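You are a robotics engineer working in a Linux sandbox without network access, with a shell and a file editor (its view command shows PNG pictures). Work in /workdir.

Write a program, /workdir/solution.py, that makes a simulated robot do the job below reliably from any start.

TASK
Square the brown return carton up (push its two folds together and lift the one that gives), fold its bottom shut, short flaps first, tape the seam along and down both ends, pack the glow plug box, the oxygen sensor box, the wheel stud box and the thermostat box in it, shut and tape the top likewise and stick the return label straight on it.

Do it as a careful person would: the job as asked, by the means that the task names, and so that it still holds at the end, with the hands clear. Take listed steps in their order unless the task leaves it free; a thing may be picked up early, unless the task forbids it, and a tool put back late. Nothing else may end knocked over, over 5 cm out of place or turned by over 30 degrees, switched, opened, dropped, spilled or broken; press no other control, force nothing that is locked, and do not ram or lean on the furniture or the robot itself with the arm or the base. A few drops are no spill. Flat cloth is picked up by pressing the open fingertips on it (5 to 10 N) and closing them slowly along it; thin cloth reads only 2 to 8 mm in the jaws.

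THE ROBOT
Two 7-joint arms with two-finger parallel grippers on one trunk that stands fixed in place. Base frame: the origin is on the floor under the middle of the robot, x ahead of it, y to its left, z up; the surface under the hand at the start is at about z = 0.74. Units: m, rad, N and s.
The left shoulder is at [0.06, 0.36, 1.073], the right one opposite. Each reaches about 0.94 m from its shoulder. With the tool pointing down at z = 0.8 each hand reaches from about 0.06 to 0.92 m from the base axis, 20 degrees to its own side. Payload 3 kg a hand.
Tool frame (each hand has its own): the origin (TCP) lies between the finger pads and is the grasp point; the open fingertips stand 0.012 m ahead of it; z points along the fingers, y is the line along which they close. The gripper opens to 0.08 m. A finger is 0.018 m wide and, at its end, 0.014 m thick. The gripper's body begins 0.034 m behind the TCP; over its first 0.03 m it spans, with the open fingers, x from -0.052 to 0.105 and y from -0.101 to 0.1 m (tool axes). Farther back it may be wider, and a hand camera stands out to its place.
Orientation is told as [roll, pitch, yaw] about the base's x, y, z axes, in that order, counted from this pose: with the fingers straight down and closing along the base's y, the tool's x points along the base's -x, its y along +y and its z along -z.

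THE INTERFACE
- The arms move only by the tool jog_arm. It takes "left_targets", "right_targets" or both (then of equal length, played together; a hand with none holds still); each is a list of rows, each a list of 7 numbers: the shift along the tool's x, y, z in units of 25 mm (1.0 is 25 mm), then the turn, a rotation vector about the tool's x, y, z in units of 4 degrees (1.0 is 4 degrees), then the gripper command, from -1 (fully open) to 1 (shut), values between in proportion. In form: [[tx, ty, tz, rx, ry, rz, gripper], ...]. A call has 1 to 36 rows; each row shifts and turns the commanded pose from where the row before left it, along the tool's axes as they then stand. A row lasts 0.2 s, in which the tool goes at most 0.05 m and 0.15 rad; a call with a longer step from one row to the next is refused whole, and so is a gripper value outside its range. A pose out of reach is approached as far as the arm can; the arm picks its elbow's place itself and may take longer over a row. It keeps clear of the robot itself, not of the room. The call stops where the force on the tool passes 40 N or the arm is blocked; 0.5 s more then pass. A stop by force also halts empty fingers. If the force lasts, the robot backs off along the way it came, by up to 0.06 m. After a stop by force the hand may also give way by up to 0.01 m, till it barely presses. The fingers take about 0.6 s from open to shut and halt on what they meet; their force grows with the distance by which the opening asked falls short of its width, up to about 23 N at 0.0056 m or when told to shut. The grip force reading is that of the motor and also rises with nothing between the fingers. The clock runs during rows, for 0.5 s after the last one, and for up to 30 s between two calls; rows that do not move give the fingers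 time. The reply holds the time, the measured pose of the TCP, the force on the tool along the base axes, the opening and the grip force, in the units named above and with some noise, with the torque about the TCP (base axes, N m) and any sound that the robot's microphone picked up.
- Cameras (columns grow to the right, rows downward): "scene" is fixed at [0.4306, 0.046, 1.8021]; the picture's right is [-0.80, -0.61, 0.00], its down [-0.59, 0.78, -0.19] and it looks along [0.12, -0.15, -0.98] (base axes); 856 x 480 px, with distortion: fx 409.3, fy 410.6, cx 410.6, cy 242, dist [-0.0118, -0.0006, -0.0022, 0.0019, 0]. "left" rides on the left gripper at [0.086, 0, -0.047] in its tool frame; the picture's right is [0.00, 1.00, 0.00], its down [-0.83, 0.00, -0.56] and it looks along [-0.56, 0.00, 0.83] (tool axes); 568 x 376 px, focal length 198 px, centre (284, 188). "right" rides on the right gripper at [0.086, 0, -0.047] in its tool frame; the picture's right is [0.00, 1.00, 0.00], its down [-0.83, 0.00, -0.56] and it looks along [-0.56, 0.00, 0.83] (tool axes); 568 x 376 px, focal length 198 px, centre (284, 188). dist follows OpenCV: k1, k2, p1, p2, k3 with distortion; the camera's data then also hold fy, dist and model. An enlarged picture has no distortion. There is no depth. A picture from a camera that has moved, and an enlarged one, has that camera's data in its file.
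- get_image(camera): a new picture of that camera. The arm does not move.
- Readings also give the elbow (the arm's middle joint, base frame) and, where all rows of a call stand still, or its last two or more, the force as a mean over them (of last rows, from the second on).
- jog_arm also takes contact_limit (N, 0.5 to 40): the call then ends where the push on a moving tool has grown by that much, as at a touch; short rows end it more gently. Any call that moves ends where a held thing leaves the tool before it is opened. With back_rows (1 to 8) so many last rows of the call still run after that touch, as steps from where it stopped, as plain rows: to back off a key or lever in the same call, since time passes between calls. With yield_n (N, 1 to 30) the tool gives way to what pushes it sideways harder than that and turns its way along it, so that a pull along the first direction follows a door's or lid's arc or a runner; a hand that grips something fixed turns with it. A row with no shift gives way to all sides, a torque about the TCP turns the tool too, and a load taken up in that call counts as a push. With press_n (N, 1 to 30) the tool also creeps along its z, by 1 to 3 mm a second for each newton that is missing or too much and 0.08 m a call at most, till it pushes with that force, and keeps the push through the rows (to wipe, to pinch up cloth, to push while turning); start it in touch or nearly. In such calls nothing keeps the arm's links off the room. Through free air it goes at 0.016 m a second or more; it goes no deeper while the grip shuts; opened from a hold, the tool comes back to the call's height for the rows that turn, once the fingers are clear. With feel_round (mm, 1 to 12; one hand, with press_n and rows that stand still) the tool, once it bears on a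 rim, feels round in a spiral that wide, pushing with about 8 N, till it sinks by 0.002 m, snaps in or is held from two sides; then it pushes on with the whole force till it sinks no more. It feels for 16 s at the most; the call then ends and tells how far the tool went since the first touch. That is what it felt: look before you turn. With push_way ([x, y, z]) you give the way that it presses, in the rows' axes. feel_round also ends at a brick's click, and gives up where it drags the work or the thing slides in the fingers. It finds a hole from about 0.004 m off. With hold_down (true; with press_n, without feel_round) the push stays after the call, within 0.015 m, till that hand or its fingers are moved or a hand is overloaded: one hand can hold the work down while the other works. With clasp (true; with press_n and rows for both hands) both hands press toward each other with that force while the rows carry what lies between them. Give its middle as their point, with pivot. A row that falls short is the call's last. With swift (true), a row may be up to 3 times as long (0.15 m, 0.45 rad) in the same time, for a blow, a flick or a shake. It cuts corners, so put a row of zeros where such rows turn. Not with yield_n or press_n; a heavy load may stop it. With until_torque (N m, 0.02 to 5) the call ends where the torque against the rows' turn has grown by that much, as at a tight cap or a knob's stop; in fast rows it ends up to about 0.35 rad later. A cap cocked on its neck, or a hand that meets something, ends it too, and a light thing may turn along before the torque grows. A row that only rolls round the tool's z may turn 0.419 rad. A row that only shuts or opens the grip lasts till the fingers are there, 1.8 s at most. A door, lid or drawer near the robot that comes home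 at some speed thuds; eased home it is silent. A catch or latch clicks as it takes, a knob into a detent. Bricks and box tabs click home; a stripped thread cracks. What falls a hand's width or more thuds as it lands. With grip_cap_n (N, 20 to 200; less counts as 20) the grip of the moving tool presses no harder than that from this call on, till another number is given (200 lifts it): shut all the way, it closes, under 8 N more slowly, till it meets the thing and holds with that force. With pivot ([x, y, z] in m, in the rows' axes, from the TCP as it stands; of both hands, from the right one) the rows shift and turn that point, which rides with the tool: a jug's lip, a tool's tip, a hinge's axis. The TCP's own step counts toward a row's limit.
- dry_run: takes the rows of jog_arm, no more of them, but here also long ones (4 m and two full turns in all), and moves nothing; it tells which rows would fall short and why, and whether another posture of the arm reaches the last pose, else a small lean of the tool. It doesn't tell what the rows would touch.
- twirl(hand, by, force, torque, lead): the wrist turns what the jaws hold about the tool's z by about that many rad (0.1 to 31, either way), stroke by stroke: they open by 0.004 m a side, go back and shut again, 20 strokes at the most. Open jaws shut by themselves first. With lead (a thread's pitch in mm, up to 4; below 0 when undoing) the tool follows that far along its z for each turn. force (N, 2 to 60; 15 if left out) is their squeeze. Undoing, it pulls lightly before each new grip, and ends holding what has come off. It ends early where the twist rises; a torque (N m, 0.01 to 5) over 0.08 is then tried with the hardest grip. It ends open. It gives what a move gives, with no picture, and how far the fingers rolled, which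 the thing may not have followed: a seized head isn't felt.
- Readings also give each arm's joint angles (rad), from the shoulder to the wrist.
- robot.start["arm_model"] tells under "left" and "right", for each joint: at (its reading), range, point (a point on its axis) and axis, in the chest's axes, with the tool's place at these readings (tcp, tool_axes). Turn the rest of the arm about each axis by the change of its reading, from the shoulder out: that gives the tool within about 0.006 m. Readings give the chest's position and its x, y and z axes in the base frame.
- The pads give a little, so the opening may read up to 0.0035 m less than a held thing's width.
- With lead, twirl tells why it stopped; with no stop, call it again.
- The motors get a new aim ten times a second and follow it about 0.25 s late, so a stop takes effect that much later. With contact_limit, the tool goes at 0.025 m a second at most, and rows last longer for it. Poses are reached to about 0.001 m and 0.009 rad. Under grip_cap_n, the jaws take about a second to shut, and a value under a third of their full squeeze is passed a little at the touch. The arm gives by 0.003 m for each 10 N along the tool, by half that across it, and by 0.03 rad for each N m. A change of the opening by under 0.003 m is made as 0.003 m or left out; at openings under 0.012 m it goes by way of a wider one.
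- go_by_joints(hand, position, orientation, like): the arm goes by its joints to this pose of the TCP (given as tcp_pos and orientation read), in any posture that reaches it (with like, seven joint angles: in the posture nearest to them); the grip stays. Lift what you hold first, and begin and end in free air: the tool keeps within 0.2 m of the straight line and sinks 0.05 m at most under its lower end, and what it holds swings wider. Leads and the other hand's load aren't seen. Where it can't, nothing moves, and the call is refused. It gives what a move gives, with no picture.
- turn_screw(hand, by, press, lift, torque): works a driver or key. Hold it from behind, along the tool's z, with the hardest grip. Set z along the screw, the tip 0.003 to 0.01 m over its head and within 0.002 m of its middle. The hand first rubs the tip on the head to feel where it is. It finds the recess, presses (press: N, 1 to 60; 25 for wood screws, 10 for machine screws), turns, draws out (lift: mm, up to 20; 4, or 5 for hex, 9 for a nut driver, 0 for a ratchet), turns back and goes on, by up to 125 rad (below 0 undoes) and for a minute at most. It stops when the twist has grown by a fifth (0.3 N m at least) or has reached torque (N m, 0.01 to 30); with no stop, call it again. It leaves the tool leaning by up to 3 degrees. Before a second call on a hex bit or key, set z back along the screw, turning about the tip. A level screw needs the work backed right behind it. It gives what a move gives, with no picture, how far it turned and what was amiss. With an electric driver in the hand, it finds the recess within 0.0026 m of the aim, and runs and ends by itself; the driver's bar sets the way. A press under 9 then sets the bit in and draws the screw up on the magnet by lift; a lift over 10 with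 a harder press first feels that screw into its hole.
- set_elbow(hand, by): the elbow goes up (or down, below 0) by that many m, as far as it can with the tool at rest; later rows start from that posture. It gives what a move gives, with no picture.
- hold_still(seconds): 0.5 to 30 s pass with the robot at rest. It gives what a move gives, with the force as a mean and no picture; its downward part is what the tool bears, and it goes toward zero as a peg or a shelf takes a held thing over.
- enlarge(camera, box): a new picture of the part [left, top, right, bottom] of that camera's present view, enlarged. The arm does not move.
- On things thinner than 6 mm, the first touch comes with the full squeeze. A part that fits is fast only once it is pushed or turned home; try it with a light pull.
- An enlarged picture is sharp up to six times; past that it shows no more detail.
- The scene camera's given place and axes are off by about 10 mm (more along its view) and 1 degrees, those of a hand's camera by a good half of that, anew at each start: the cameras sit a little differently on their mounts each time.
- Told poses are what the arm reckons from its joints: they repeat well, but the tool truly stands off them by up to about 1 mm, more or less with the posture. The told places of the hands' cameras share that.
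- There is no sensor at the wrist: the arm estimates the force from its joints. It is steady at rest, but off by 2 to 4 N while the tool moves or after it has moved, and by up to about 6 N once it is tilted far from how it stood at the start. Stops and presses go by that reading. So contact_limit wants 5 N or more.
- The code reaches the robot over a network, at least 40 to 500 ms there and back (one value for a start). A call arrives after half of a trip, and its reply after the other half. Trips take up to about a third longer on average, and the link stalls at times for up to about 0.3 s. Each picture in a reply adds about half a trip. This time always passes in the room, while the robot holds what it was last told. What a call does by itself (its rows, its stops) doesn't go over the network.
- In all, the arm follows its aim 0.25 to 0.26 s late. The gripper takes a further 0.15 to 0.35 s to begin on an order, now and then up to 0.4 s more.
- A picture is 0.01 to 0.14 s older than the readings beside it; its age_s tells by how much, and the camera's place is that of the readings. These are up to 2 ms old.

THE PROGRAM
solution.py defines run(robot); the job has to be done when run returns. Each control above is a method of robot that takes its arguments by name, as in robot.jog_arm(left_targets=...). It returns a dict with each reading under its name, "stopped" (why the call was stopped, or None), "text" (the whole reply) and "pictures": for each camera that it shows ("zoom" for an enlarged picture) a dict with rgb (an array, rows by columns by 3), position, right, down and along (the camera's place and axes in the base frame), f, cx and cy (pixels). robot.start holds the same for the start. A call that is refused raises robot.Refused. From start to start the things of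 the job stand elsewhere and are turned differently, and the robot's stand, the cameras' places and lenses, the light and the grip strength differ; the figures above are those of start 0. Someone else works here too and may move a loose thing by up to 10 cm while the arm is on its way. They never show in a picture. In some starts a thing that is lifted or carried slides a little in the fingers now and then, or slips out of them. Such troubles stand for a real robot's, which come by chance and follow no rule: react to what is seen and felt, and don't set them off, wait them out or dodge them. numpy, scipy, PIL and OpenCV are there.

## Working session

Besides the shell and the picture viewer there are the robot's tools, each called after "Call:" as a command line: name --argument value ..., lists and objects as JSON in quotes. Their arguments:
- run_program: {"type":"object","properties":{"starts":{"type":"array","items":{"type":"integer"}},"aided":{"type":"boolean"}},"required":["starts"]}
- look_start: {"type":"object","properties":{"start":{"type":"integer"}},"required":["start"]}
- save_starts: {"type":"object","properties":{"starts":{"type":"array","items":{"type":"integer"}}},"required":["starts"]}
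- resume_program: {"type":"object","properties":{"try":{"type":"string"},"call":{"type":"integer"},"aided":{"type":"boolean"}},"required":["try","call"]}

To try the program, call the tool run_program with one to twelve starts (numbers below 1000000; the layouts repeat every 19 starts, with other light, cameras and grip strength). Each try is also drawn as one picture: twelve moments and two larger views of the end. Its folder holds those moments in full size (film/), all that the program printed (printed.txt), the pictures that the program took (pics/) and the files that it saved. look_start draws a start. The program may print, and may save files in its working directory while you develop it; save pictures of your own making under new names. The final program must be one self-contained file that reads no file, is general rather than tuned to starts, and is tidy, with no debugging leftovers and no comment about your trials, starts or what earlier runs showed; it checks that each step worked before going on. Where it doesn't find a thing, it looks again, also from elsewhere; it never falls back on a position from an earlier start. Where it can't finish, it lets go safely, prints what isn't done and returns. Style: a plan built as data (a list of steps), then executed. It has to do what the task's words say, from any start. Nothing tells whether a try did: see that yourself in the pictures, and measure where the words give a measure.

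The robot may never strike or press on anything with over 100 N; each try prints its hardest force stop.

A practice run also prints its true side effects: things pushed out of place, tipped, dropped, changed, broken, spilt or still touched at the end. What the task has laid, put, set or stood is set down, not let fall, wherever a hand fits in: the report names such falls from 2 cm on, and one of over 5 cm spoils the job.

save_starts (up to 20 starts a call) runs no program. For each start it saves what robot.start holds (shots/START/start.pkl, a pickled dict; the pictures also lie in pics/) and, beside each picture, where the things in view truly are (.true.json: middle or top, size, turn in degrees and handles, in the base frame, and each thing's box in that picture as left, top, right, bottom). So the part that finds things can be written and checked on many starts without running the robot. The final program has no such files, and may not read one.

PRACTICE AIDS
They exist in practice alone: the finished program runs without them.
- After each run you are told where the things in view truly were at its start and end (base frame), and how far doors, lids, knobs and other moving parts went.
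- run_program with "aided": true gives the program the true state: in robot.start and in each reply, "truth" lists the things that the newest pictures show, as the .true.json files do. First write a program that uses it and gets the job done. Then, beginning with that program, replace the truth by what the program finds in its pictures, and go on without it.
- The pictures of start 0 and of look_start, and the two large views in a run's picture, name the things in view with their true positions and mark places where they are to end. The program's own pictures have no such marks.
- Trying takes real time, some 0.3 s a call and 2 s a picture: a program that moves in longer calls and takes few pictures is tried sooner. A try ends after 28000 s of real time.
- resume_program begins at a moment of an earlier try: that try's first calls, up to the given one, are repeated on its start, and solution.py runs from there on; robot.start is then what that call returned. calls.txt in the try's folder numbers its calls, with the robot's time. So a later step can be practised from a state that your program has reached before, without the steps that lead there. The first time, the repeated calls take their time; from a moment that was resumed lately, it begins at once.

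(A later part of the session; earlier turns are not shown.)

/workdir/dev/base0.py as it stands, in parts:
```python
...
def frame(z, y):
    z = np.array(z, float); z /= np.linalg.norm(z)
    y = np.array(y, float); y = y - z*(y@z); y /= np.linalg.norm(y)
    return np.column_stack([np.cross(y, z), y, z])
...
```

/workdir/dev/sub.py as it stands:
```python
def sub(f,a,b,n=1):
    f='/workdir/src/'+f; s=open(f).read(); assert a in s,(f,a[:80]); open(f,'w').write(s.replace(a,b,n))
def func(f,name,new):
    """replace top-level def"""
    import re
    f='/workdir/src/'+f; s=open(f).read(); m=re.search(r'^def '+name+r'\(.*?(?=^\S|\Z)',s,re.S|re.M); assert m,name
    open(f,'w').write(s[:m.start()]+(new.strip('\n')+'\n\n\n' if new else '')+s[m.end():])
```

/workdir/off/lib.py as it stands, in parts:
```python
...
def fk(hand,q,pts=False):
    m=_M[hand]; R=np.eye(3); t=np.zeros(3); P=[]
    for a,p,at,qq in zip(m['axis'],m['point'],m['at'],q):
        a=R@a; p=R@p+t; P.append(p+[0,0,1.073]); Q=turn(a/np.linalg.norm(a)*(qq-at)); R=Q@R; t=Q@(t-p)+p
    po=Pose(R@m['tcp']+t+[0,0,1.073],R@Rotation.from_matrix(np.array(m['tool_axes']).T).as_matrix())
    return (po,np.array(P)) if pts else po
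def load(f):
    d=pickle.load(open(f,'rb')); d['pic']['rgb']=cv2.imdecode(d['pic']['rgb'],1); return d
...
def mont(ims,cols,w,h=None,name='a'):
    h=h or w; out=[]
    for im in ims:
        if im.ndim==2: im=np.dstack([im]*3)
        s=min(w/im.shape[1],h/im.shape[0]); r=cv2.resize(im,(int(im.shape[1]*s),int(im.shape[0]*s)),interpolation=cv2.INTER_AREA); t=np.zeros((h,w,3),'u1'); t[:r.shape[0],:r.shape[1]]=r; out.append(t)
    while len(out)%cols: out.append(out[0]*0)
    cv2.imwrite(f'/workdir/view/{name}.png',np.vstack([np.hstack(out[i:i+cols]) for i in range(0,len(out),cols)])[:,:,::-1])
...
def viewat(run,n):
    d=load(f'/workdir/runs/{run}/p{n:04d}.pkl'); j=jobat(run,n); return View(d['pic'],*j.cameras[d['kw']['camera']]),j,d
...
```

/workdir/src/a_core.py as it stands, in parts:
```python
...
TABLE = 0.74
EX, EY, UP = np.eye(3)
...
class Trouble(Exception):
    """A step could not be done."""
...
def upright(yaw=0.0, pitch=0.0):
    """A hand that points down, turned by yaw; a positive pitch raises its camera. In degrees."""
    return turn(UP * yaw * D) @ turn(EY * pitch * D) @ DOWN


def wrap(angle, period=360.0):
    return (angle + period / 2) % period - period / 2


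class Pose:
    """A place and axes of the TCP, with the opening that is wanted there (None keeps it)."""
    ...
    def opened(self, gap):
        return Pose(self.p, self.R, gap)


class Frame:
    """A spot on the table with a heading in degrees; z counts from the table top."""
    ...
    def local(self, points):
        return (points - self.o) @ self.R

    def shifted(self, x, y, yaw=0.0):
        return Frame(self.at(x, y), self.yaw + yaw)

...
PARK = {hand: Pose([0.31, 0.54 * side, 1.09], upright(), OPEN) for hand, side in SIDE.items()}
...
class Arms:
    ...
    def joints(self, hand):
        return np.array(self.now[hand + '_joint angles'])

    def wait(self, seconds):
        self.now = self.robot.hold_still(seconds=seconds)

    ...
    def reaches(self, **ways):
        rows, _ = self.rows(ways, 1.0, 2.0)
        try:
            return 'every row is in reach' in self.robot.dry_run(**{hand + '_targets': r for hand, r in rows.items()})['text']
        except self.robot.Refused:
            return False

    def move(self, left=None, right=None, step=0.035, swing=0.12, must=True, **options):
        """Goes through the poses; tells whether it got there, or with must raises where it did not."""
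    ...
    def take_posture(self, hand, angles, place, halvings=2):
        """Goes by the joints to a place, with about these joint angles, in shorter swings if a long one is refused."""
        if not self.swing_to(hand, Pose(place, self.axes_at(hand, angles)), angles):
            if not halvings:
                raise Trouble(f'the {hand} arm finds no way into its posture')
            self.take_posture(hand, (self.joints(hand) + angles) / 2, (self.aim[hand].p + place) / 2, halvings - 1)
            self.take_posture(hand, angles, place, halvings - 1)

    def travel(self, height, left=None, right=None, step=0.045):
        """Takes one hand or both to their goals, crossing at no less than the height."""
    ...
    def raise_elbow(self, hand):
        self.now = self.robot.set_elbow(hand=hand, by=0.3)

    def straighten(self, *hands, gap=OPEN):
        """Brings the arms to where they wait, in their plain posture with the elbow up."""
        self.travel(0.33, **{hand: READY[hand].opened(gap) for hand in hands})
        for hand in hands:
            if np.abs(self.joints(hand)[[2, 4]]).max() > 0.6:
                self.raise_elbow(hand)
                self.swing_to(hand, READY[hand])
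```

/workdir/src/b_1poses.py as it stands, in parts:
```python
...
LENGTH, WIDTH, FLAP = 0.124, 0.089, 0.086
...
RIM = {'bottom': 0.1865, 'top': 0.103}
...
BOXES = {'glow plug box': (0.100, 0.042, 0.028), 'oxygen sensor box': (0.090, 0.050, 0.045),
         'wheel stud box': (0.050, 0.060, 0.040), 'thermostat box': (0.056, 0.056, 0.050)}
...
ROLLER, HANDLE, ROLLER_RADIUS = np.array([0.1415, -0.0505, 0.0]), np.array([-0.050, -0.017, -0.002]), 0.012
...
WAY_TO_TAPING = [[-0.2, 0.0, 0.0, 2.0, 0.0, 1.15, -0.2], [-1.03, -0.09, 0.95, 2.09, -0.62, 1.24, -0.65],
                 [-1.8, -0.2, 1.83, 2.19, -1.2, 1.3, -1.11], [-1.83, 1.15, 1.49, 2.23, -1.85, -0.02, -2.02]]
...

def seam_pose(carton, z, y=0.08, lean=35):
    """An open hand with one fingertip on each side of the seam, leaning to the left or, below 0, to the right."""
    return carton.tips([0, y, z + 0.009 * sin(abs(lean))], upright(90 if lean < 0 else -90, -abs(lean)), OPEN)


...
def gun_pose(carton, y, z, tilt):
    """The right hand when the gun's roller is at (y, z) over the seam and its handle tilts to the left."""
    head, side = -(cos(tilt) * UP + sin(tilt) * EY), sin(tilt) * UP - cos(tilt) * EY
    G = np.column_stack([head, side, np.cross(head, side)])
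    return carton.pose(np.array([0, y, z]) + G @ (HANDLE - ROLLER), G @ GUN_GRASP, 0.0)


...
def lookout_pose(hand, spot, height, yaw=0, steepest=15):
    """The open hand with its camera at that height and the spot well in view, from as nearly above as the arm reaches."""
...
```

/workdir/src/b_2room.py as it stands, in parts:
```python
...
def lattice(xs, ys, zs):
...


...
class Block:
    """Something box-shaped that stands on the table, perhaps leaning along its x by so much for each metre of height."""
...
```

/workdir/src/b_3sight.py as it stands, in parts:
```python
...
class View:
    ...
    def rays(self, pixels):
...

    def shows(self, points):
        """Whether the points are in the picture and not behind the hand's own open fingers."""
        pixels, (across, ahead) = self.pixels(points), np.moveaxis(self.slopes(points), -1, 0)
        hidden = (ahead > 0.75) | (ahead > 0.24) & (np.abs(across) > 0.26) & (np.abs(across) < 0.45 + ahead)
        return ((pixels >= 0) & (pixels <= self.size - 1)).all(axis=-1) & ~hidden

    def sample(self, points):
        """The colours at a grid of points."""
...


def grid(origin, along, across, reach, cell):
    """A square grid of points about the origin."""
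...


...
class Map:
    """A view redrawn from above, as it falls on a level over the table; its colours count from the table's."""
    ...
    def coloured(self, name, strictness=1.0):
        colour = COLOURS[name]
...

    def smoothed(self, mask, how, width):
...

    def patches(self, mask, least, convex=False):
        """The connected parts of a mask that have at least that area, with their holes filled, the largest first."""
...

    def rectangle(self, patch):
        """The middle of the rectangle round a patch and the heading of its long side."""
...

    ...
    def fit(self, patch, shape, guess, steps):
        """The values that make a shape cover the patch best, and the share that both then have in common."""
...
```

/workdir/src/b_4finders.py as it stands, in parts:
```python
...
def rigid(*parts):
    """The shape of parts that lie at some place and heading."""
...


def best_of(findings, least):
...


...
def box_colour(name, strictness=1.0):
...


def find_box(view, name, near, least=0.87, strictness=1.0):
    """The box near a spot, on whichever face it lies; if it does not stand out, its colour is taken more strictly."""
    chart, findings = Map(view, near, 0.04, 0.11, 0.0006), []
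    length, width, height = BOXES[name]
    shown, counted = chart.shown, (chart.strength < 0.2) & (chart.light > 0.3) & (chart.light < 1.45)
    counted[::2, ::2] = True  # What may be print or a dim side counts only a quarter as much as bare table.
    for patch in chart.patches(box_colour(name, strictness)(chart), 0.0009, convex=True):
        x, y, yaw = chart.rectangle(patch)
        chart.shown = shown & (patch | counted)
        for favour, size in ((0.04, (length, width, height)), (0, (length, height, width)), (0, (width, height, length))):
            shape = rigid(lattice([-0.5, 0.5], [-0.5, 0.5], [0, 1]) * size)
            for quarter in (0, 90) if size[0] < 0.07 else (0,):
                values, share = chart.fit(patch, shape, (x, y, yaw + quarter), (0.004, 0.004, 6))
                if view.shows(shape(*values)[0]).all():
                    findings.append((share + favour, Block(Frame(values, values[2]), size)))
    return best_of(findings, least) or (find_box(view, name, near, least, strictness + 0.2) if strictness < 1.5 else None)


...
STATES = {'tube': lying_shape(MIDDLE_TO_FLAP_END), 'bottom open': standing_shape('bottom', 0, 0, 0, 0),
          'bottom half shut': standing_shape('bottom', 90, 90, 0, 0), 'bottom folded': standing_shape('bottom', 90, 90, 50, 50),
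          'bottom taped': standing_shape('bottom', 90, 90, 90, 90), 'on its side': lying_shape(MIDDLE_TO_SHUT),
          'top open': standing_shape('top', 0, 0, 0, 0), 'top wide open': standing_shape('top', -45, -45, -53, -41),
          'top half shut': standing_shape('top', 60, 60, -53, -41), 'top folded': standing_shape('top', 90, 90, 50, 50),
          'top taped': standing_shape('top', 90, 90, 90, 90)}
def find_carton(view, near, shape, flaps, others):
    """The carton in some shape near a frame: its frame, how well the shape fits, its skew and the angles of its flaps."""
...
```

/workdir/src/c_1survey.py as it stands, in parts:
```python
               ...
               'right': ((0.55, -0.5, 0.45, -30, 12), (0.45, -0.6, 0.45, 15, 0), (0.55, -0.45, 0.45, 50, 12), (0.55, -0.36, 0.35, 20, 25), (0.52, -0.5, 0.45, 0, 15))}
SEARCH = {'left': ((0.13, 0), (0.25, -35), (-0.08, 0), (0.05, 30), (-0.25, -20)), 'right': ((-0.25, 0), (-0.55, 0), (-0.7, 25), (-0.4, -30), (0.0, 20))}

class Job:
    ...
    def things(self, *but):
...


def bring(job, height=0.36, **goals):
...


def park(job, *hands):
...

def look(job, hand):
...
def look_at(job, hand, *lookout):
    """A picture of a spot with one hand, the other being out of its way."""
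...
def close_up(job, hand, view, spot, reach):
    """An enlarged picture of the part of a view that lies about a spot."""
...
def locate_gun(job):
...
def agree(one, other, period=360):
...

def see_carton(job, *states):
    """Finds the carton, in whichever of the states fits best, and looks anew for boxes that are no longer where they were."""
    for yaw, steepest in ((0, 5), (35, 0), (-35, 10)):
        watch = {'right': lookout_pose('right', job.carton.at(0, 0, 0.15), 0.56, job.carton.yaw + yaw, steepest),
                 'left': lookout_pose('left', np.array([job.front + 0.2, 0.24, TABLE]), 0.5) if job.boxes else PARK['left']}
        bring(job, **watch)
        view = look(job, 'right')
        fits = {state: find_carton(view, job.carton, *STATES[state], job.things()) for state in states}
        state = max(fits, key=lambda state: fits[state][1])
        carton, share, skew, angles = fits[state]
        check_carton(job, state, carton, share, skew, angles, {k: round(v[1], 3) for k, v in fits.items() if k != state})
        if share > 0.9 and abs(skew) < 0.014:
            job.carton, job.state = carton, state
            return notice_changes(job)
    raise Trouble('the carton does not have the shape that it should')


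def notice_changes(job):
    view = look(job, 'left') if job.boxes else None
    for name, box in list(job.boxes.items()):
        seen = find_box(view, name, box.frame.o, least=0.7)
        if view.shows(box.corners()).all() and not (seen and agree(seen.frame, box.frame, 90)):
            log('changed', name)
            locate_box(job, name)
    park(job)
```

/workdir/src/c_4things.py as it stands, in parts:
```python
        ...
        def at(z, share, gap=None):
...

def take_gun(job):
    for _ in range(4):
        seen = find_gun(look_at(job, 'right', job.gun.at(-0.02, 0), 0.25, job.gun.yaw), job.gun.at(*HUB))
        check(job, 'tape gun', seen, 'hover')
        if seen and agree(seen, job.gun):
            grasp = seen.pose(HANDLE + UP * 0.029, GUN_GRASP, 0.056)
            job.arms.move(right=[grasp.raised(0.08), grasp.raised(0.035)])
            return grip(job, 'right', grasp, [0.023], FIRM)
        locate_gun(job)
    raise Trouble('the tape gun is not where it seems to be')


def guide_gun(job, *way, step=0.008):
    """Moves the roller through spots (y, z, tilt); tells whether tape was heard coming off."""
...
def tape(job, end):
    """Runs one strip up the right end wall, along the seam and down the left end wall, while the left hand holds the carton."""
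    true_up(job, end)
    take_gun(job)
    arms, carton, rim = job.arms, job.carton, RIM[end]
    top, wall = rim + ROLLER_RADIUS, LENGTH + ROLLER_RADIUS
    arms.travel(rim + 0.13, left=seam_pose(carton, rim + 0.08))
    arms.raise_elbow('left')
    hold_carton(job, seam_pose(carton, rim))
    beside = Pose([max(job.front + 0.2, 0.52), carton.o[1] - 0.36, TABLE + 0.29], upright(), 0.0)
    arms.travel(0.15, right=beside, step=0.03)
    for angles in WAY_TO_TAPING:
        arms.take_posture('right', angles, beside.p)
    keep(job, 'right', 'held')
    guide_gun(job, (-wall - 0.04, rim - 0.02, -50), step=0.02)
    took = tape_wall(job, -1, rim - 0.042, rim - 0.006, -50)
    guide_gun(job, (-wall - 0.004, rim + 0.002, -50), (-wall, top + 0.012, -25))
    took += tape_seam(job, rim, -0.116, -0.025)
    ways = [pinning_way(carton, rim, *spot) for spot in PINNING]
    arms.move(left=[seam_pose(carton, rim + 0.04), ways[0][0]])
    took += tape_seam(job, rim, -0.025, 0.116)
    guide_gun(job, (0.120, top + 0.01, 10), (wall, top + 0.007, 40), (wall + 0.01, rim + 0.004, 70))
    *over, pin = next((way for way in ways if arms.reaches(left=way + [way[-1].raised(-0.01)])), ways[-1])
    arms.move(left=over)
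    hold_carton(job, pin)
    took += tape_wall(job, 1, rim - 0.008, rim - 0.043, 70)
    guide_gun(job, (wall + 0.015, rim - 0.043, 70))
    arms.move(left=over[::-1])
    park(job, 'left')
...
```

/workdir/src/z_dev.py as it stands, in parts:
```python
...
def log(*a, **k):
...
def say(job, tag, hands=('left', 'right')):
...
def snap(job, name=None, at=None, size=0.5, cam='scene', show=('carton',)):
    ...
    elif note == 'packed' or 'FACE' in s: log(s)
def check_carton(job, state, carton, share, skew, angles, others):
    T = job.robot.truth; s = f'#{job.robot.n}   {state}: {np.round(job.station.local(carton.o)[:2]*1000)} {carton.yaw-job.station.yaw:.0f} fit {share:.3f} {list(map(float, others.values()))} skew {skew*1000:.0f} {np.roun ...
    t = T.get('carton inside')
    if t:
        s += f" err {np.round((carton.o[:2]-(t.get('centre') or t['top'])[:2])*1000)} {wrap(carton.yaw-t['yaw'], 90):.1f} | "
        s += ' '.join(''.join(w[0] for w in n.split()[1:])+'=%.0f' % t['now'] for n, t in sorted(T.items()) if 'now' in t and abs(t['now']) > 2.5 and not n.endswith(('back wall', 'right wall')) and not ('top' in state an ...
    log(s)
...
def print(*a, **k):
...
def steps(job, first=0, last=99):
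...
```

```bash
cd /workdir/off; cat > w1.py <<'E'
from lib import *
for q in WAY_TO_TAPING:
    p,P=fk('right',q,True); print(np.round(p.p,3), 'z',p.R[:,2],'x',p.R[:,0],'elbow',P[3], 'wrist',P[4])
C=Frame((0.58,-0.2),8)
for s in ((-0.2,0.24,-30),(-0.176,0.166,-50),(-0.176,0.083,-50),(-0.116,0.2,10),(0.116,0.2,10),(0.146,0.19,70)):
    p=gun_pose(C,*s); print(s,p.p,p.R[:,2],p.R[:,0])
E
python3 w1.py; cd ..; grep -h "hold |\|grip | r" runs/092_start74/log.txt | head -3; dev/LL 40 75 | cut -c1-160| head -30; dev/LL 200 81 | cut -c1-160 | head -30
```

```text
[ 0.6  -0.47  1.1 ] z [-0.01  0.   -1.  ] x [-1.   -0.    0.01] elbow [ 0.14 -0.38  1.39] wrist [ 0.52 -0.45  1.3 ]
[ 0.57 -0.5   1.11] z [-0.11 -0.6  -0.79] x [-0.66 -0.56  0.51] elbow [ 0.13 -0.34  1.39] wrist [ 0.51 -0.38  1.29]
[ 0.59 -0.5   1.1 ] z [ 0.03 -0.97 -0.26] x [ 0.17 -0.25  0.95] elbow [ 0.16 -0.3   1.38] wrist [ 0.51 -0.32  1.21]
[ 0.63 -0.49  1.11] z [ 0.9   0.33 -0.29] x [ 0.41 -0.41  0.82] elbow [ 0.06 -0.66  1.2 ] wrist [ 0.44 -0.61  1.1 ]
(-0.2, 0.24, -30) [ 0.63 -0.52  1.13] [ 0.91  0.3  -0.3 ] [ 0.4  -0.42  0.81]
(-0.176, 0.166, -50) [ 0.63 -0.54  1.  ] [ 0.89  0.39 -0.22] [ 0.44 -0.67  0.6 ]
(-0.176, 0.083, -50) [ 0.63 -0.54  0.92] [ 0.89  0.39 -0.22] [ 0.44 -0.67  0.6 ]
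(-0.116, 0.2, 10) [ 0.6  -0.31  1.13] [ 0.94  0.07 -0.34] [0.32 0.21 0.93]
(0.116, 0.2, 10) [ 0.57 -0.08  1.13] [ 0.94  0.07 -0.34] [0.32 0.21 0.93]
(0.146, 0.19, 70) [0.54 0.11 1.03] [ 0.98 -0.19 -0.12] [0.22 0.92 0.32]
#179 t=327 grip | r e=[0,1,-1] F=[0,-1,4] g=22.0/40 @@ [1.9, -1.1, -2.3, 1.8, -1.3, 0.5, 0.3]
#194 t=347 hold | l e=[1,-1,12] F=[3,1,20] g=79.0 @@ [0.5, 0.5, 0.3, 2.0, 0.8, 0.3, -1.3]
#261 t=468 grip | r e=[0,1,-1] F=[0,0,1] g=22.0/39 @@ [-0.2, 0.8, -0.2, 1.9, 0.9, 0.3, -1.2]
##### 092_start75
#268   MOVED carton [  5 -13   0] -1
#274   bottom folded: [10.  2.] 2 fit 0.978 [] skew -3 [91. 95. 52. 54.] err [ 3. -3.] -0.1 | bbf=53 fbf=53 lbf=89 lw=88 rbf=89
changed oxygen sensor box
#290 t=478 grip | r e=[1,0,0] F=[1,0,1] g=22.1/39
#301 t=494 hold | l e=[-1,0,10] F=[2,-1,20] g=78.7
   REFUSED go_by_joints it found no way there; nothing moved
   REFUSED go_by_joints it found no way there; nothing moved
   REFUSED go_by_joints it found no way there; nothing moved
TROUBLE the right arm finds no way into its posture
#309   S trouble307 bbf=90 carton=[-88,2,136]/-81/90 fbf=90 lw=88 rbf=90 red=[2,-353,238]/36/79
#320   !jog_arm heard: thud | stopped in row 27 (right hand): the held thing left the tool
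TROUBLE a move was cut short: stopped in row 27 (right hand): the held thing left the tool; the commanded pose is now the measured one
#322   S trouble320 carton=[-88,25,136]/-80/90 rbf=89 red=[81,-573,27]/70/175
#337   bottom folded: [11. 26.] 3 fit 0.977 [0.953] skew -4 [95. 98. 51. 54.] err [ 2. -2.] -0.3 | bbf=53 fbf=53 lbf=90 lw=88 rbf=89
changed oxygen sensor box
#350   MOVED carton [  4 -24   0] -1
#356   bottom folded: [11. -2.] 1 fit 0.977 [] skew -5 [95. 96. 49. 53.] err [  7. -30.] -1.7 | bbf=52 fbf=53 lbf=90 lw=88 rbf=89
changed oxygen sensor box
#367   MOVED red tape gun [-23   1   0] -3
#368   see tape gun hover NONE
TROUBLE the tape gun is nowhere to be seen
#388   S trouble386 bbf=52 carton=[-89,2,136]/-81/90 fbf=53 lbf=90 lw=88 rbf=89
#401   bottom folded: [12. -3.] 1 fit 0.976 [0.953] skew -5 [97. 94. 50. 52.] err [ 3. -3.] -0.7 | bbf=52 fbf=53 lbf=90 lw=88 rbf=89
changed oxygen sensor box
changed thermostat box
#416   MOVED red tape gun [-23   3   1] -3
#417   see tape gun hover NONE
TROUBLE the tape gun is nowhere to be seen
#437   S trouble435 bbf=52 carton=[-90,3,136]/-81/90 fbf=53 lbf=90 lw=88 rbf=89
##### 092_start81
== 0 check the cameras @ 1 t=1.2
left 247 right 217 == 1 find the things @ 21 t=18.5
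== 2 choose where to work @ 46 t=40.4
station [ 0.575 -0.2  ] goal [-0.01  0.04] 8 lying [ 0.03 -0.  ] 8
== 3 square the carton up @ 46 t=40.4
#53 t=57 grip | l e=[-1,0,1] F=[0,-1,1] g=41.4/17
#57 t=64 set down | l e=[0,1,1] F=[1,0,-3] g=41.4/17
#69   MOVED thermostat box [-6 58  0] 0
#70   MOVED thermostat box [-5 34  0] 1
#72 t=92 grip | l e=[0,0,1] F=[0,-2,0] g=0.0
TROUBLE the fingers did not get a proper hold
#74   S trouble72 carton=[683,-201,742]/-89/0 oxygen=[744,-25,762]/-5/0 thermostat=[610,101,765]/97/0 wheel=[539,178,760]/-129/0
#91   see thermostat box hover room 16 NONE
TROUBLE the thermostat box was not where it had been seen
#99   S trouble97 carton=[683,-201,742]/-89/0 oxygen=[744,-25,762]/-5/0 thermostat=[610,101,765]/97/0 wheel=[539,178,760]/-129/0
#118   see thermostat box hover room 15 err [4. 1.] 0
#122 t=168 grip | l e=[0,0,0] F=[1,0,0] g=54.8/16
#126 t=175 set down | l e=[0,0,0] F=[1,-2,0] g=54.8/17
#137   see oxygen sensor box hover room 10 NONE
TROUBLE the oxygen sensor box was not where it had been seen
#143   S trouble141 carton=[683,-201,742]/-89/0 oxygen=[744,-25,762]/-5/0 wheel=[539,178,760]/-129/0
#158   see oxygen sensor box hover room 10 NONE
TROUBLE the oxygen sensor box was not where it had been seen
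#166   S trouble164 carton=[683,-201,742]/-89/0 oxygen=[744,-25,762]/-5/0 wheel=[539,178,760]/-129/0
#181   see oxygen sensor box hover room 10 NONE
TROUBLE the oxygen sensor box was not where it had been seen
#189   S trouble187 carton=[683,-201,742]/-89/0 oxygen=[744,-25,762]/-5/0 wheel=[539,178,760]/-129/0
#206   see oxygen sensor box hover room 10 NONE
TROUBLE the oxygen sensor box was not where it had been seen
```

```bash
cd /workdir; grep -hE "SLID|left the tool|NONE|FACE|see .* err" runs/092_*/log.txt | grep -v TROUBLE | cut -c1-120; for d in runs/092_*; do echo $d $(grep -c "^changed" $d/log.txt) $(grep "^changed" $d/log.txt | sort | uniq -c | tr '\n' ' '); done; cd off; cat > w2.py <<'E'
from lib import *
ims=[]
for run,n,name in (('092_start81',91,'thermostat box'),('092_start81',137,'oxygen sensor box'),('092_start74',131,'oxygen sensor box')):
    v,j,d=viewat(run,n); t=d['all'][name]; c=np.array(t['centre'])
    ch=Map(v,c,0.04,0.11,0.0006)
    ims+= [v.rgb, np.uint8(v.sample(ch.points)), np.uint8(np.dstack([box_colour(name)(ch),ch.coloured(name),~ch.shown])*255)]
    print(d['kw'],t)
mont(ims,3,480,360)
E
python3 w2.py
```

```text
#34   see oxygen sensor box  err [0. 4.] 0
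#320   !jog_arm heard: thud | stopped in row 27 (right hand): the held thing left the tool
#368   see tape gun hover NONE
#417   see tape gun hover NONE
#460   see tape gun hover NONE
#34   see oxygen sensor box  err [-2.  4.] 2
#51   see tape gun  err [1. 3.] 1
#73   see oxygen sensor box hover room 15 NONE
#34   see wheel stud box  err [ 4. -1.] -1
#45   see flat carton  err [ 4. -0.] -1
#91   see thermostat box hover room 16 NONE
#118   see thermostat box hover room 15 err [4. 1.] 0
#137   see oxygen sensor box hover room 10 NONE
#158   see oxygen sensor box hover room 10 NONE
#181   see oxygen sensor box hover room 10 NONE
#206   see oxygen sensor box hover room 10 NONE
#34   see oxygen sensor box  err [-1.  3.] 0
#93   see wheel stud box hover room 15 NONE
#44   see flat carton  err [0. 4.] 0
#134   see flat carton  err [2. 5.] 0
#212   see tape gun hover err [1. 3.] 0
#41   see wheel stud box  err [-2. -3.] 1
runs/092_start73 10 10 changed oxygen sensor box
runs/092_start74 6 6 changed oxygen sensor box
runs/092_start75 12 10 changed oxygen sensor box 2 changed thermostat box
runs/092_start76 0
runs/092_start77 1 1 changed thermostat box
runs/092_start81 0
runs/092_start82 9 9 changed oxygen sensor box
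runs/092_start84 0
runs/092_start86 0
runs/092_start90 0
runs/092_start91 0
runs/092_start92 2 2 changed oxygen sensor box
{'camera': 'left'} {'name': 'thermostat box', 'centre': [0.61, 0.101, 0.765], 'size': [0.056, 0.056, 0.05], 'yaw': 97.0, 'tilt': 0, 'foot_top_z': [0.74, 0.79]}
{'camera': 'left'} {'name': 'oxygen sensor box', 'centre': [0.744, -0.025, 0.762], 'size': [0.09, 0.05, 0.045], 'yaw': -5.0, 'tilt': 0, 'foot_top_z': [0.74, 0.785]}
{'camera': 'left'} {'name': 'oxygen sensor box', 'centre': [0.549, 0.199, 0.762], 'size': [0.09, 0.05, 0.045], 'yaw': 29.0, 'tilt': 0, 'foot_top_z': [0.74, 0.785]}
```

View /workdir/view/a.png

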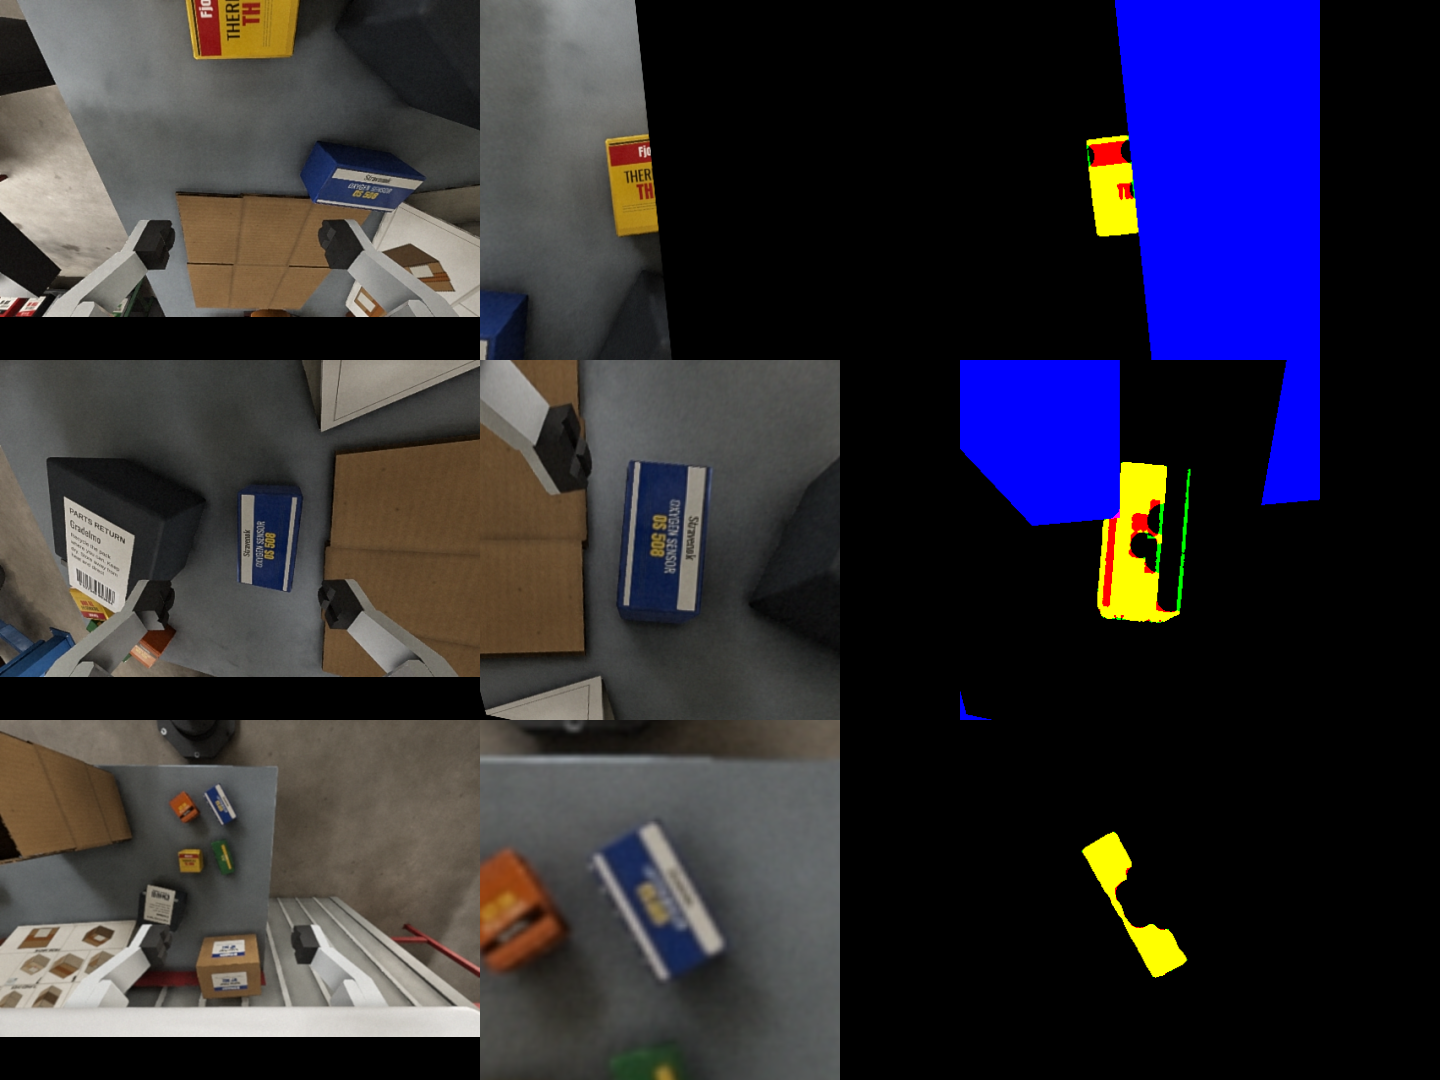

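```bash
cd /workdir/off; nproc; cat > w3.py <<'E'
from lib import *
from multiprocessing import Pool
import time
cv2.setNumThreads(1)
def one(f):
    run=f.split('/')[-2]; n=int(f[-8:-4]); d=pickle.load(open(f,'rb'))
    if d['kw']['camera']!='left' or n<22 or d['tag'] in('grasp','held') or d['left_finger_gap']<0.07: return []
    v,j,d=viewat(run,n); out=[]
    if 'box' in d['kw']:
        try: v0,_,_=viewat(run,n-1)
        except Exception: return []
        spot=v.eye+v.rays(v.size[None]/2)[0]*(0.78-v.eye[2])/v.rays(v.size[None]/2)[0][2]
        points = grid(spot, EX, EY, .1, .005); shared = v0.shows(points) & v.shows(points)
        v.table = v0.table * (v.sample(points)[shared].sum() + 1) / (v0.sample(points)[shared].sum() + 1)
    kind='zoom' if 'box' in d['kw'] else 'hover' if v.eye[2]<0.96 else 'far' if v.eye[2]>1.2 else None
    if not kind or kind=='far' and n%3: return []
    for t in d.get('truth') or []:
        if t['name'] in BOXES and t['foot_top_z'][0]<0.7415:
            c=np.array(t['centre'])
            if kind=='hover' and np.linalg.norm(c[:2]-d['left_tcp_pos'][:2])>0.035: continue
            if kind=='zoom' and np.linalg.norm(c[:2]-spot[:2])>0.04: continue
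            t0=time.time(); b=find_box(v,t['name'],c,least=0.7 if kind=='far' else 0.87)
            e=None if b is None else (np.linalg.norm(b.frame.o[:2]-c[:2])*1000,abs(wrap(b.frame.yaw-t['yaw'],90)),tuple(b.size)!=BOXES[t['name']])
            out.append((kind,t['name'],run,n,e,time.time()-t0))
    return out
fs=sorted(sum((glob.glob(f'/workdir/runs/{r}_*/p0*.pkl') for r in sys.argv[1:]),[]))
with Pool(4) as p: R=sum(p.map(one,fs,8),[])
for kind in ('hover','zoom','far'):
    for name in BOXES:
        r=[x for x in R if x[:2]==(kind,name)]; e=np.array([x[4] for x in r if x[4]])
        bad=[(x[2][1:3]+x[2][9:],x[3])+((np.round(x[4][:2]).tolist(),) if x[4] else ()) for x in r if not x[4] or x[4][0]>(7.5 if kind=='far' else 4) or x[4][1]>(7 if kind=='far' else 4) or x[4][2] and kind!='far']
        print(kind,name[:6],len(r),'med',np.median(e,0)[:2],'max',e.max(0),'t %.1f'%np.mean([x[5] for x in r]),len(bad),bad[:4])
E
python3 w3.py 092 088
python3 - <<'E'
exec(open('/workdir/dev/sub.py').read())
sub('b_3sight.py',"(ahead > 0.24) & (np.abs(across) > 0.26)","(ahead > 0.28) & (np.abs(across) > 0.36)")
func('b_4finders.py','box_colour','''def box_colour(name, strictness=1.0, stripe=0.0):
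    """Marks a box's colour, with the white within a stripe's width of it."""
    def pick(chart):
        mask = chart.smoothed(chart.coloured(name, strictness), cv2.MORPH_OPEN, 0.002)
        mask |= chart.smoothed(mask, cv2.MORPH_DILATE, 2 * stripe) & (chart.light > 1.25) & (chart.strength < 0.33)
        return chart.smoothed(mask, cv2.MORPH_CLOSE, 0.016)
    return pick
''')
func('b_4finders.py','find_box','''def find_box(view, name, near, least=0.87):
    """The box near a spot, on whichever face it lies; if it does not stand out, its colour is taken more strictly."""
    chart, findings = Map(view, near, 0.04, 0.11, 0.0006), []
    length, width, height = BOXES[name]
    shown, counted = chart.shown, (chart.strength < 0.2) & (chart.light > 0.3) & (chart.light < 1.45)
    counted[::2, ::2] = True  # What may be print or a dim side counts only a quarter as much as bare table.
    for strictness in (1.0, 1.2, 1.4, 1.6):
        chart.shown = shown
        for patch in [patch for stripe in (0, 0.016) for patch in chart.patches(box_colour(name, strictness, stripe)(chart), 0.0009, convex=True)]:
            x, y, yaw = chart.rectangle(patch)
            chart.shown = shown & (patch | counted)
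            for favour, size in ((0.04, (length, width, height)), (0, (length, height, width)), (0, (width, height, length))):
                shape = rigid(lattice([-0.5, 0.5], [-0.5, 0.5], [0, 1]) * size)
                for quarter in (0, 90) if size[0] < 0.07 else (0,):
                    values, share = chart.fit(patch, shape, (x, y, yaw + quarter), (0.004, 0.004, 6))
                    if view.shows(shape(*values)[0]).all():
                        findings.append((share + favour, Block(Frame(values, values[2]), size)))
        if best_of(findings, least):
            break
    return best_of(findings, least)
''')
E
python3 w3.py 092 088
```

```text
2
hover glow p 17 med [1.39 0.5 ] max [2.42 1.87 0.  ] t 0.2 0 []
hover oxygen 26 med [1.08 0.28] max [ 6.1  11.31  0.  ] t 0.3 5 [('9276', 73, [6.0, 11.0]), ('9281', 137), ('9281', 158), ('9281', 181)]
hover wheel  15 med [1.04 0.42] max [2.35 1.31 0.  ] t 0.2 0 []
hover thermo 19 med [1.1  0.29] max [3.81 1.11 0.  ] t 0.2 0 []
zoom glow p 30 med [1.63 0.36] max [3.17 1.12 0.  ] t 0.2 0 []
zoom oxygen 68 med [1.1  0.33] max [4.22 2.02 0.  ] t 0.2 2 [('9276', 34, [4.0, 2.0]), ('9282', 70)]
zoom wheel  25 med [1.52 0.42] max [3.9  1.24 0.  ] t 0.2 0 []
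zoom thermo 34 med [1.41 0.61] max [3.13 1.5  0.  ] t 0.2 0 []
far glow p 76 med [1.84 0.43] max [3.6  2.09 0.  ] t 0.2 0 []
far oxygen 77 med [2.54 1.03] max [11.4   5.93  1.  ] t 0.3 35 [('8869', 30), ('9273', 30), ('9273', 33), ('9273', 36)]
far wheel  89 med [2.1  1.15] max [5.85 5.46 0.  ] t 0.2 2 [('8870', 585), ('8870', 660)]
far thermo 92 med [2.28 2.  ] max [6.6  8.41 0.  ] t 0.2 3 [('8870', 612, [1.0, 7.0]), ('9275', 33, [2.0, 8.0]), ('9282', 33, [6.0, 8.0])]
hover glow p 17 med [1.39 0.48] max [2.42 1.87 0.  ] t 0.3 0 []
hover oxygen 26 med [0.99 0.43] max [5.11 3.52 0.  ] t 0.3 1 [('8869', 357, [5.0, 1.0])]
hover wheel  15 med [1.04 0.42] max [2.35 2.33 0.  ] t 0.4 0 []
hover thermo 19 med [1.1  0.29] max [3.81 1.11 0.  ] t 0.4 0 []
zoom glow p 30 med [1.63 0.36] max [3.17 1.12 0.  ] t 0.3 0 []
zoom oxygen 68 med [1.1  0.37] max [4.22 1.61 0.  ] t 0.3 1 [('9276', 34, [4.0, 2.0])]
zoom wheel  25 med [1.52 0.42] max [3.9  1.24 0.  ] t 0.4 0 []
zoom thermo 34 med [1.41 0.61] max [3.13 1.64 0.  ] t 0.3 0 []
far glow p 76 med [1.84 0.43] max [3.6  2.09 0.  ] t 0.3 0 []
far oxygen 77 med [2.28 0.9 ] max [7.52 9.02 1.  ] t 0.3 2 [('9273', 30, [1.0, 9.0]), ('9292', 255, [8.0, 6.0])]
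far wheel  89 med [2.08 1.13] max [6.68 5.46 1.  ] t 0.4 1 [('8870', 585)]
far thermo 92 med [2.31 2.18] max [6.6  8.41 0.  ] t 0.3 3 [('8870', 612, [1.0, 7.0]), ('9275', 33, [1.0, 8.0]), ('9282', 33, [6.0, 8.0])]
```

```bash
cd /workdir/src; python3 - <<'E'
exec(open('/workdir/dev/sub.py').read())
sub('c_4things.py',"beside = Pose([max(job.front + 0.2, 0.52), carton.o[1] - 0.36, TABLE + 0.29], upright(), 0.0)","beside = Pose([np.clip(job.front + 0.2, 0.55, 0.7), carton.o[1] - 0.32, TABLE + 0.37], upright(), 0.0)")
sub('c_4things.py',"guide_gun(job, (-wall - 0.04, rim - 0.02, -50), step=0.02)","guide_gun(job, (-wall - 0.05, max(rim, 0.15), -45), (-wall - 0.04, rim - 0.02, -50), step=0.02)")
sub('c_4things.py',"-0.116, -0.025)","-0.116, -0.035)")
sub('c_4things.py',"-0.025, 0.116)","-0.035, 0.116)")
sub('b_1poses.py',"y=0.08, lean=35","y=0.093, lean=35")
sub('c_4things.py',"def take_gun(job):\n","def take_gun(job):\n    job.arms.straighten('right')\n")
func('c_1survey.py','agree','''def agree(one, other, period=360, play=1.0):
    return np.linalg.norm(one.o - other.o) < 0.008 * play and abs(wrap(one.yaw - other.yaw, period)) < 7 * play
''')
sub('c_1survey.py',"agree(seen.frame, box.frame, 90)","agree(seen.frame, box.frame, 90, 1.6)")
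func('c_1survey.py','see_carton','''def see_carton(job, *states):
    """Finds the carton, in whichever of the states fits best, and looks anew for boxes that are no longer where they were."""
    totals, places = dict.fromkeys(states, 0.0), {}
    for height, yaw, steepest in CARTON_VIEWS:
        bring(job, right=lookout_pose('right', job.carton.at(0, 0, 0.15), height, job.carton.yaw + yaw, steepest),
              left=lookout_pose('left', np.array([job.front + 0.2, 0.24, TABLE]), 0.5) if job.boxes else PARK['left'])
        view = look(job, 'right')
        for state in states:
            carton, share, skew, angles = find_carton(view, job.carton, *STATES[state], job.things())
            check_carton(job, state, carton, share, skew, angles)
            totals[state] += share
            if share > 0.9 and abs(skew) < 0.014:
                places.setdefault(state, carton)
        best, *others = sorted(states, key=totals.get, reverse=True)
        if best in places and all(totals[best] > totals[other] + 0.012 for other in others):
            job.carton, job.state = places[best], best
            check_carton(job, best)
            return notice_changes(job)
    raise Trouble('the carton does not have the shape that it should')
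''')
sub('c_1survey.py',"SEARCH = {","CARTON_VIEWS = ((0.56, 0, 5), (0.5, 65, -15), (0.56, -35, 10), (0.5, 35, -10))\nSEARCH = {")
func('z_dev.py','check_carton','''def check_carton(job, state, carton=None, share=0, skew=0, angles=0):
    T = job.robot.truth; M = job.robot.__dict__.setdefault('fits', [])
    if carton is None:
        log([s for st, s, _ in M if st == state][0], 'fits', [('*' if st == state else '') + '%.3f' % sh for st, _, sh in M]); M.clear(); return
    s = f'#{job.robot.n}   {state}: {np.round(job.station.local(carton.o)[:2]*1000)} {carton.yaw-job.station.yaw:.0f} skew {skew*1000:.0f}'
    t = T.get('carton inside')
    if t:
        s += f" err {np.round((carton.o[:2]-(t.get('centre') or t['top'])[:2])*1000)} {wrap(carton.yaw-t['yaw'], 90):.1f} | "
        s += ' '.join(''.join(w[0] for w in n.split()[1:])+'=%.0f' % t['now'] for n, t in sorted(T.items()) if 'now' in t and abs(t['now']) > 2.5 and not n.endswith(('back wall', 'right wall')) and not ('top' in state and 'bottom' in n))
    M.append((state, s, share))
def tired(job, step, trouble):
    M = job.robot.__dict__.setdefault('fits', [])
    if M: log('  fits', [(st, round(sh, 3)) for st, _, sh in M], M[0][1]); M.clear()
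    key = step.name, str(trouble)[:22]; job.robot.seen = getattr(job.robot, '__dict__').get('seen', []) + [key]
    if job.robot.seen.count(key) >= 4: raise RuntimeError('TIRED')
''')
E
cat /workdir/dev/sub.py; tail -32 z_dev.py
```

```text
def sub(f,a,b,n=1):
    f='/workdir/src/'+f; s=open(f).read(); assert a in s,(f,a[:80]); open(f,'w').write(s.replace(a,b,n))
def func(f,name,new):
    """replace top-level def"""
    import re
    f='/workdir/src/'+f; s=open(f).read(); m=re.search(r'^def '+name+r'\(.*?(?=^\S|\Z)',s,re.S|re.M); assert m,name
    open(f,'w').write(s[:m.start()]+(new.strip('\n')+'\n\n\n' if new else '')+s[m.end():])
        log([s for st, s, _ in M if st == state][0], 'fits', [('*' if st == state else '') + '%.3f' % sh for st, _, sh in M]); M.clear(); return
    s = f'#{job.robot.n}   {state}: {np.round(job.station.local(carton.o)[:2]*1000)} {carton.yaw-job.station.yaw:.0f} skew {skew*1000:.0f}'
    t = T.get('carton inside')
    if t:
        s += f" err {np.round((carton.o[:2]-(t.get('centre') or t['top'])[:2])*1000)} {wrap(carton.yaw-t['yaw'], 90):.1f} | "
        s += ' '.join(''.join(w[0] for w in n.split()[1:])+'=%.0f' % t['now'] for n, t in sorted(T.items()) if 'now' in t and abs(t['now']) > 2.5 and not n.endswith(('back wall', 'right wall')) and not ('top' in state and 'bottom' in n))
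    M.append((state, s, share))
def tired(job, step, trouble):
    M = job.robot.__dict__.setdefault('fits', [])
    if M: log('  fits', [(st, round(sh, 3)) for st, _, sh in M], M[0][1]); M.clear()
    key = step.name, str(trouble)[:22]; job.robot.seen = getattr(job.robot, '__dict__').get('seen', []) + [key]
    if job.robot.seen.count(key) >= 4: raise RuntimeError('TIRED')


def tired(job, step, trouble):
    key = step.name, str(trouble)[:22]; job.robot.seen = getattr(job.robot, '__dict__').get('seen', []) + [key]
    if job.robot.seen.count(key) >= 4: raise RuntimeError('TIRED')
_print = print
def print(*a, **k):
    if 'file' in k or a[0].startswith(('Not', 'The')): _print(*a, **k)
STATE = None
def run(robot):
    job = Job(Spy(robot))
    if STATE:
        for k, v in STATE.items(): setattr(job, k, eval(v))
    try: script(job)
    except Exception: log(traceback.format_exc()[-500:]); snap(job, 'fail', (job.carton or Frame((0.6, -0.1), 0)).at(0, 0, 0.1), 0.7, show=('carton', 'box', 'gun'))
    log('END', job.robot.n, 't=%.0f' % job.arms.now['t'])
def steps(job, first=0, last=99):
    for k, step in list(enumerate(PLAN))[first:last]:
        log('==', k, step.name, end=' '); mark(job); job.robot.tag = step.name
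        if not attempt(job, step): let_go(job); raise Trouble('GAVE UP')
```

```bash
cd /workdir/src; python3 - <<'E'
s=open('z_dev.py').read()
a='''

def tired(job, step, trouble):
    key = step.name, str(trouble)[:22]; job.robot.seen = getattr(job.robot, '__dict__').get('seen', []) + [key]
    if job.robot.seen.count(key) >= 4: raise RuntimeError('TIRED')
'''
assert a in s; open('z_dev.py','w').write(s.replace(a,''))
E
cat > t5.py <<'E'
def script(job):
    steps(job, 0, 3)
    arms = job.arms; rng = np.random.default_rng(int(abs(job.robot.start['pictures']['scene']['position'][0])*1e6))
    carton = job.carton = job.station; rim = RIM['bottom']; wall = LENGTH + ROLLER_RADIUS
    take_gun(job)
    arms.travel(rim + 0.13, left=seam_pose(carton, rim + 0.08)); arms.raise_elbow('left'); arms.move(left=seam_pose(carton, rim))
    beside = Pose([np.clip(job.front + 0.2, 0.55, 0.7), carton.o[1] - 0.32, TABLE + 0.37], upright(), 0.0)
    arms.travel(0.15, right=beside, step=0.03)
    for angles in WAY_TO_TAPING:
        arms.take_posture('right', angles, beside.p)
    say(job, 'posture', ['right']); log(np.round(arms.joints('right'), 2))
    for end in ('bottom', 'top'):
        rim = RIM[end]
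        if end == 'top': carton = job.carton = carton.shifted(0, 0, -4)
        arms.move(left=seam_pose(carton, rim))
        log(end, [y for y in (-0.035, -0.02, 0.0) if arms.reaches(right=[gun_pose(carton, *s) for s in ((-wall - 0.05, max(rim, 0.15), -45), (-wall - 0.04, rim - 0.02, -50), (-wall, rim - 0.042, -50), (-wall, rim + 0.024, -25), (-0.116, rim + 0.01, 10), (y, rim + 0.01, 10))])])
    park(job, 'left')
    spot = [(-0.2, 0.2, -45), (-0.18, 0.08, -50), (-0.2, 0.22, 0), (-0.25, 0.15, 30), (-0.3, 0.1, 70)][rng.integers(5)]
    arms.move(right=gun_pose(carton, *spot), must=False); log('drop', spot)
    arms.move(right=arms.aim['right'].opened(0.04)); arms.wait(1)
    arms.straighten('right')
    for k in range(4):
        snap(job, show=('gun',)); t = job.robot.truth['red tape gun']; log(t)
        c = np.array(t['centre'])
        if c[2] < 0.7: break
        job.robot.tag = f'fallen{k}'
        for yaw, steepest in ((0, 15), (60, -10), (-50, -10)):
            try: close_up(job, 'right', look_at(job, 'right', c, 0.36, yaw, steepest), c, 0.2)
            except Trouble as e: log(e)
        job.robot.tag = ''
        if t['tilt'] > 10 or k == 3: break
        job.gun = Frame(c, t['yaw']); locate_gun(job); take_gun(job)
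        arms.travel(0.15, right=Pose(beside.p - UP * rng.uniform(0, 0.2), upright(), 0.0))
        for angles in WAY_TO_TAPING[:rng.integers(3) + 1]: arms.take_posture('right', angles, beside.p)
        arms.move(right=arms.aim['right'].opened(0.04)); arms.wait(1); arms.straighten('right')
E
./B t5.py
```

```text
(no output)
```

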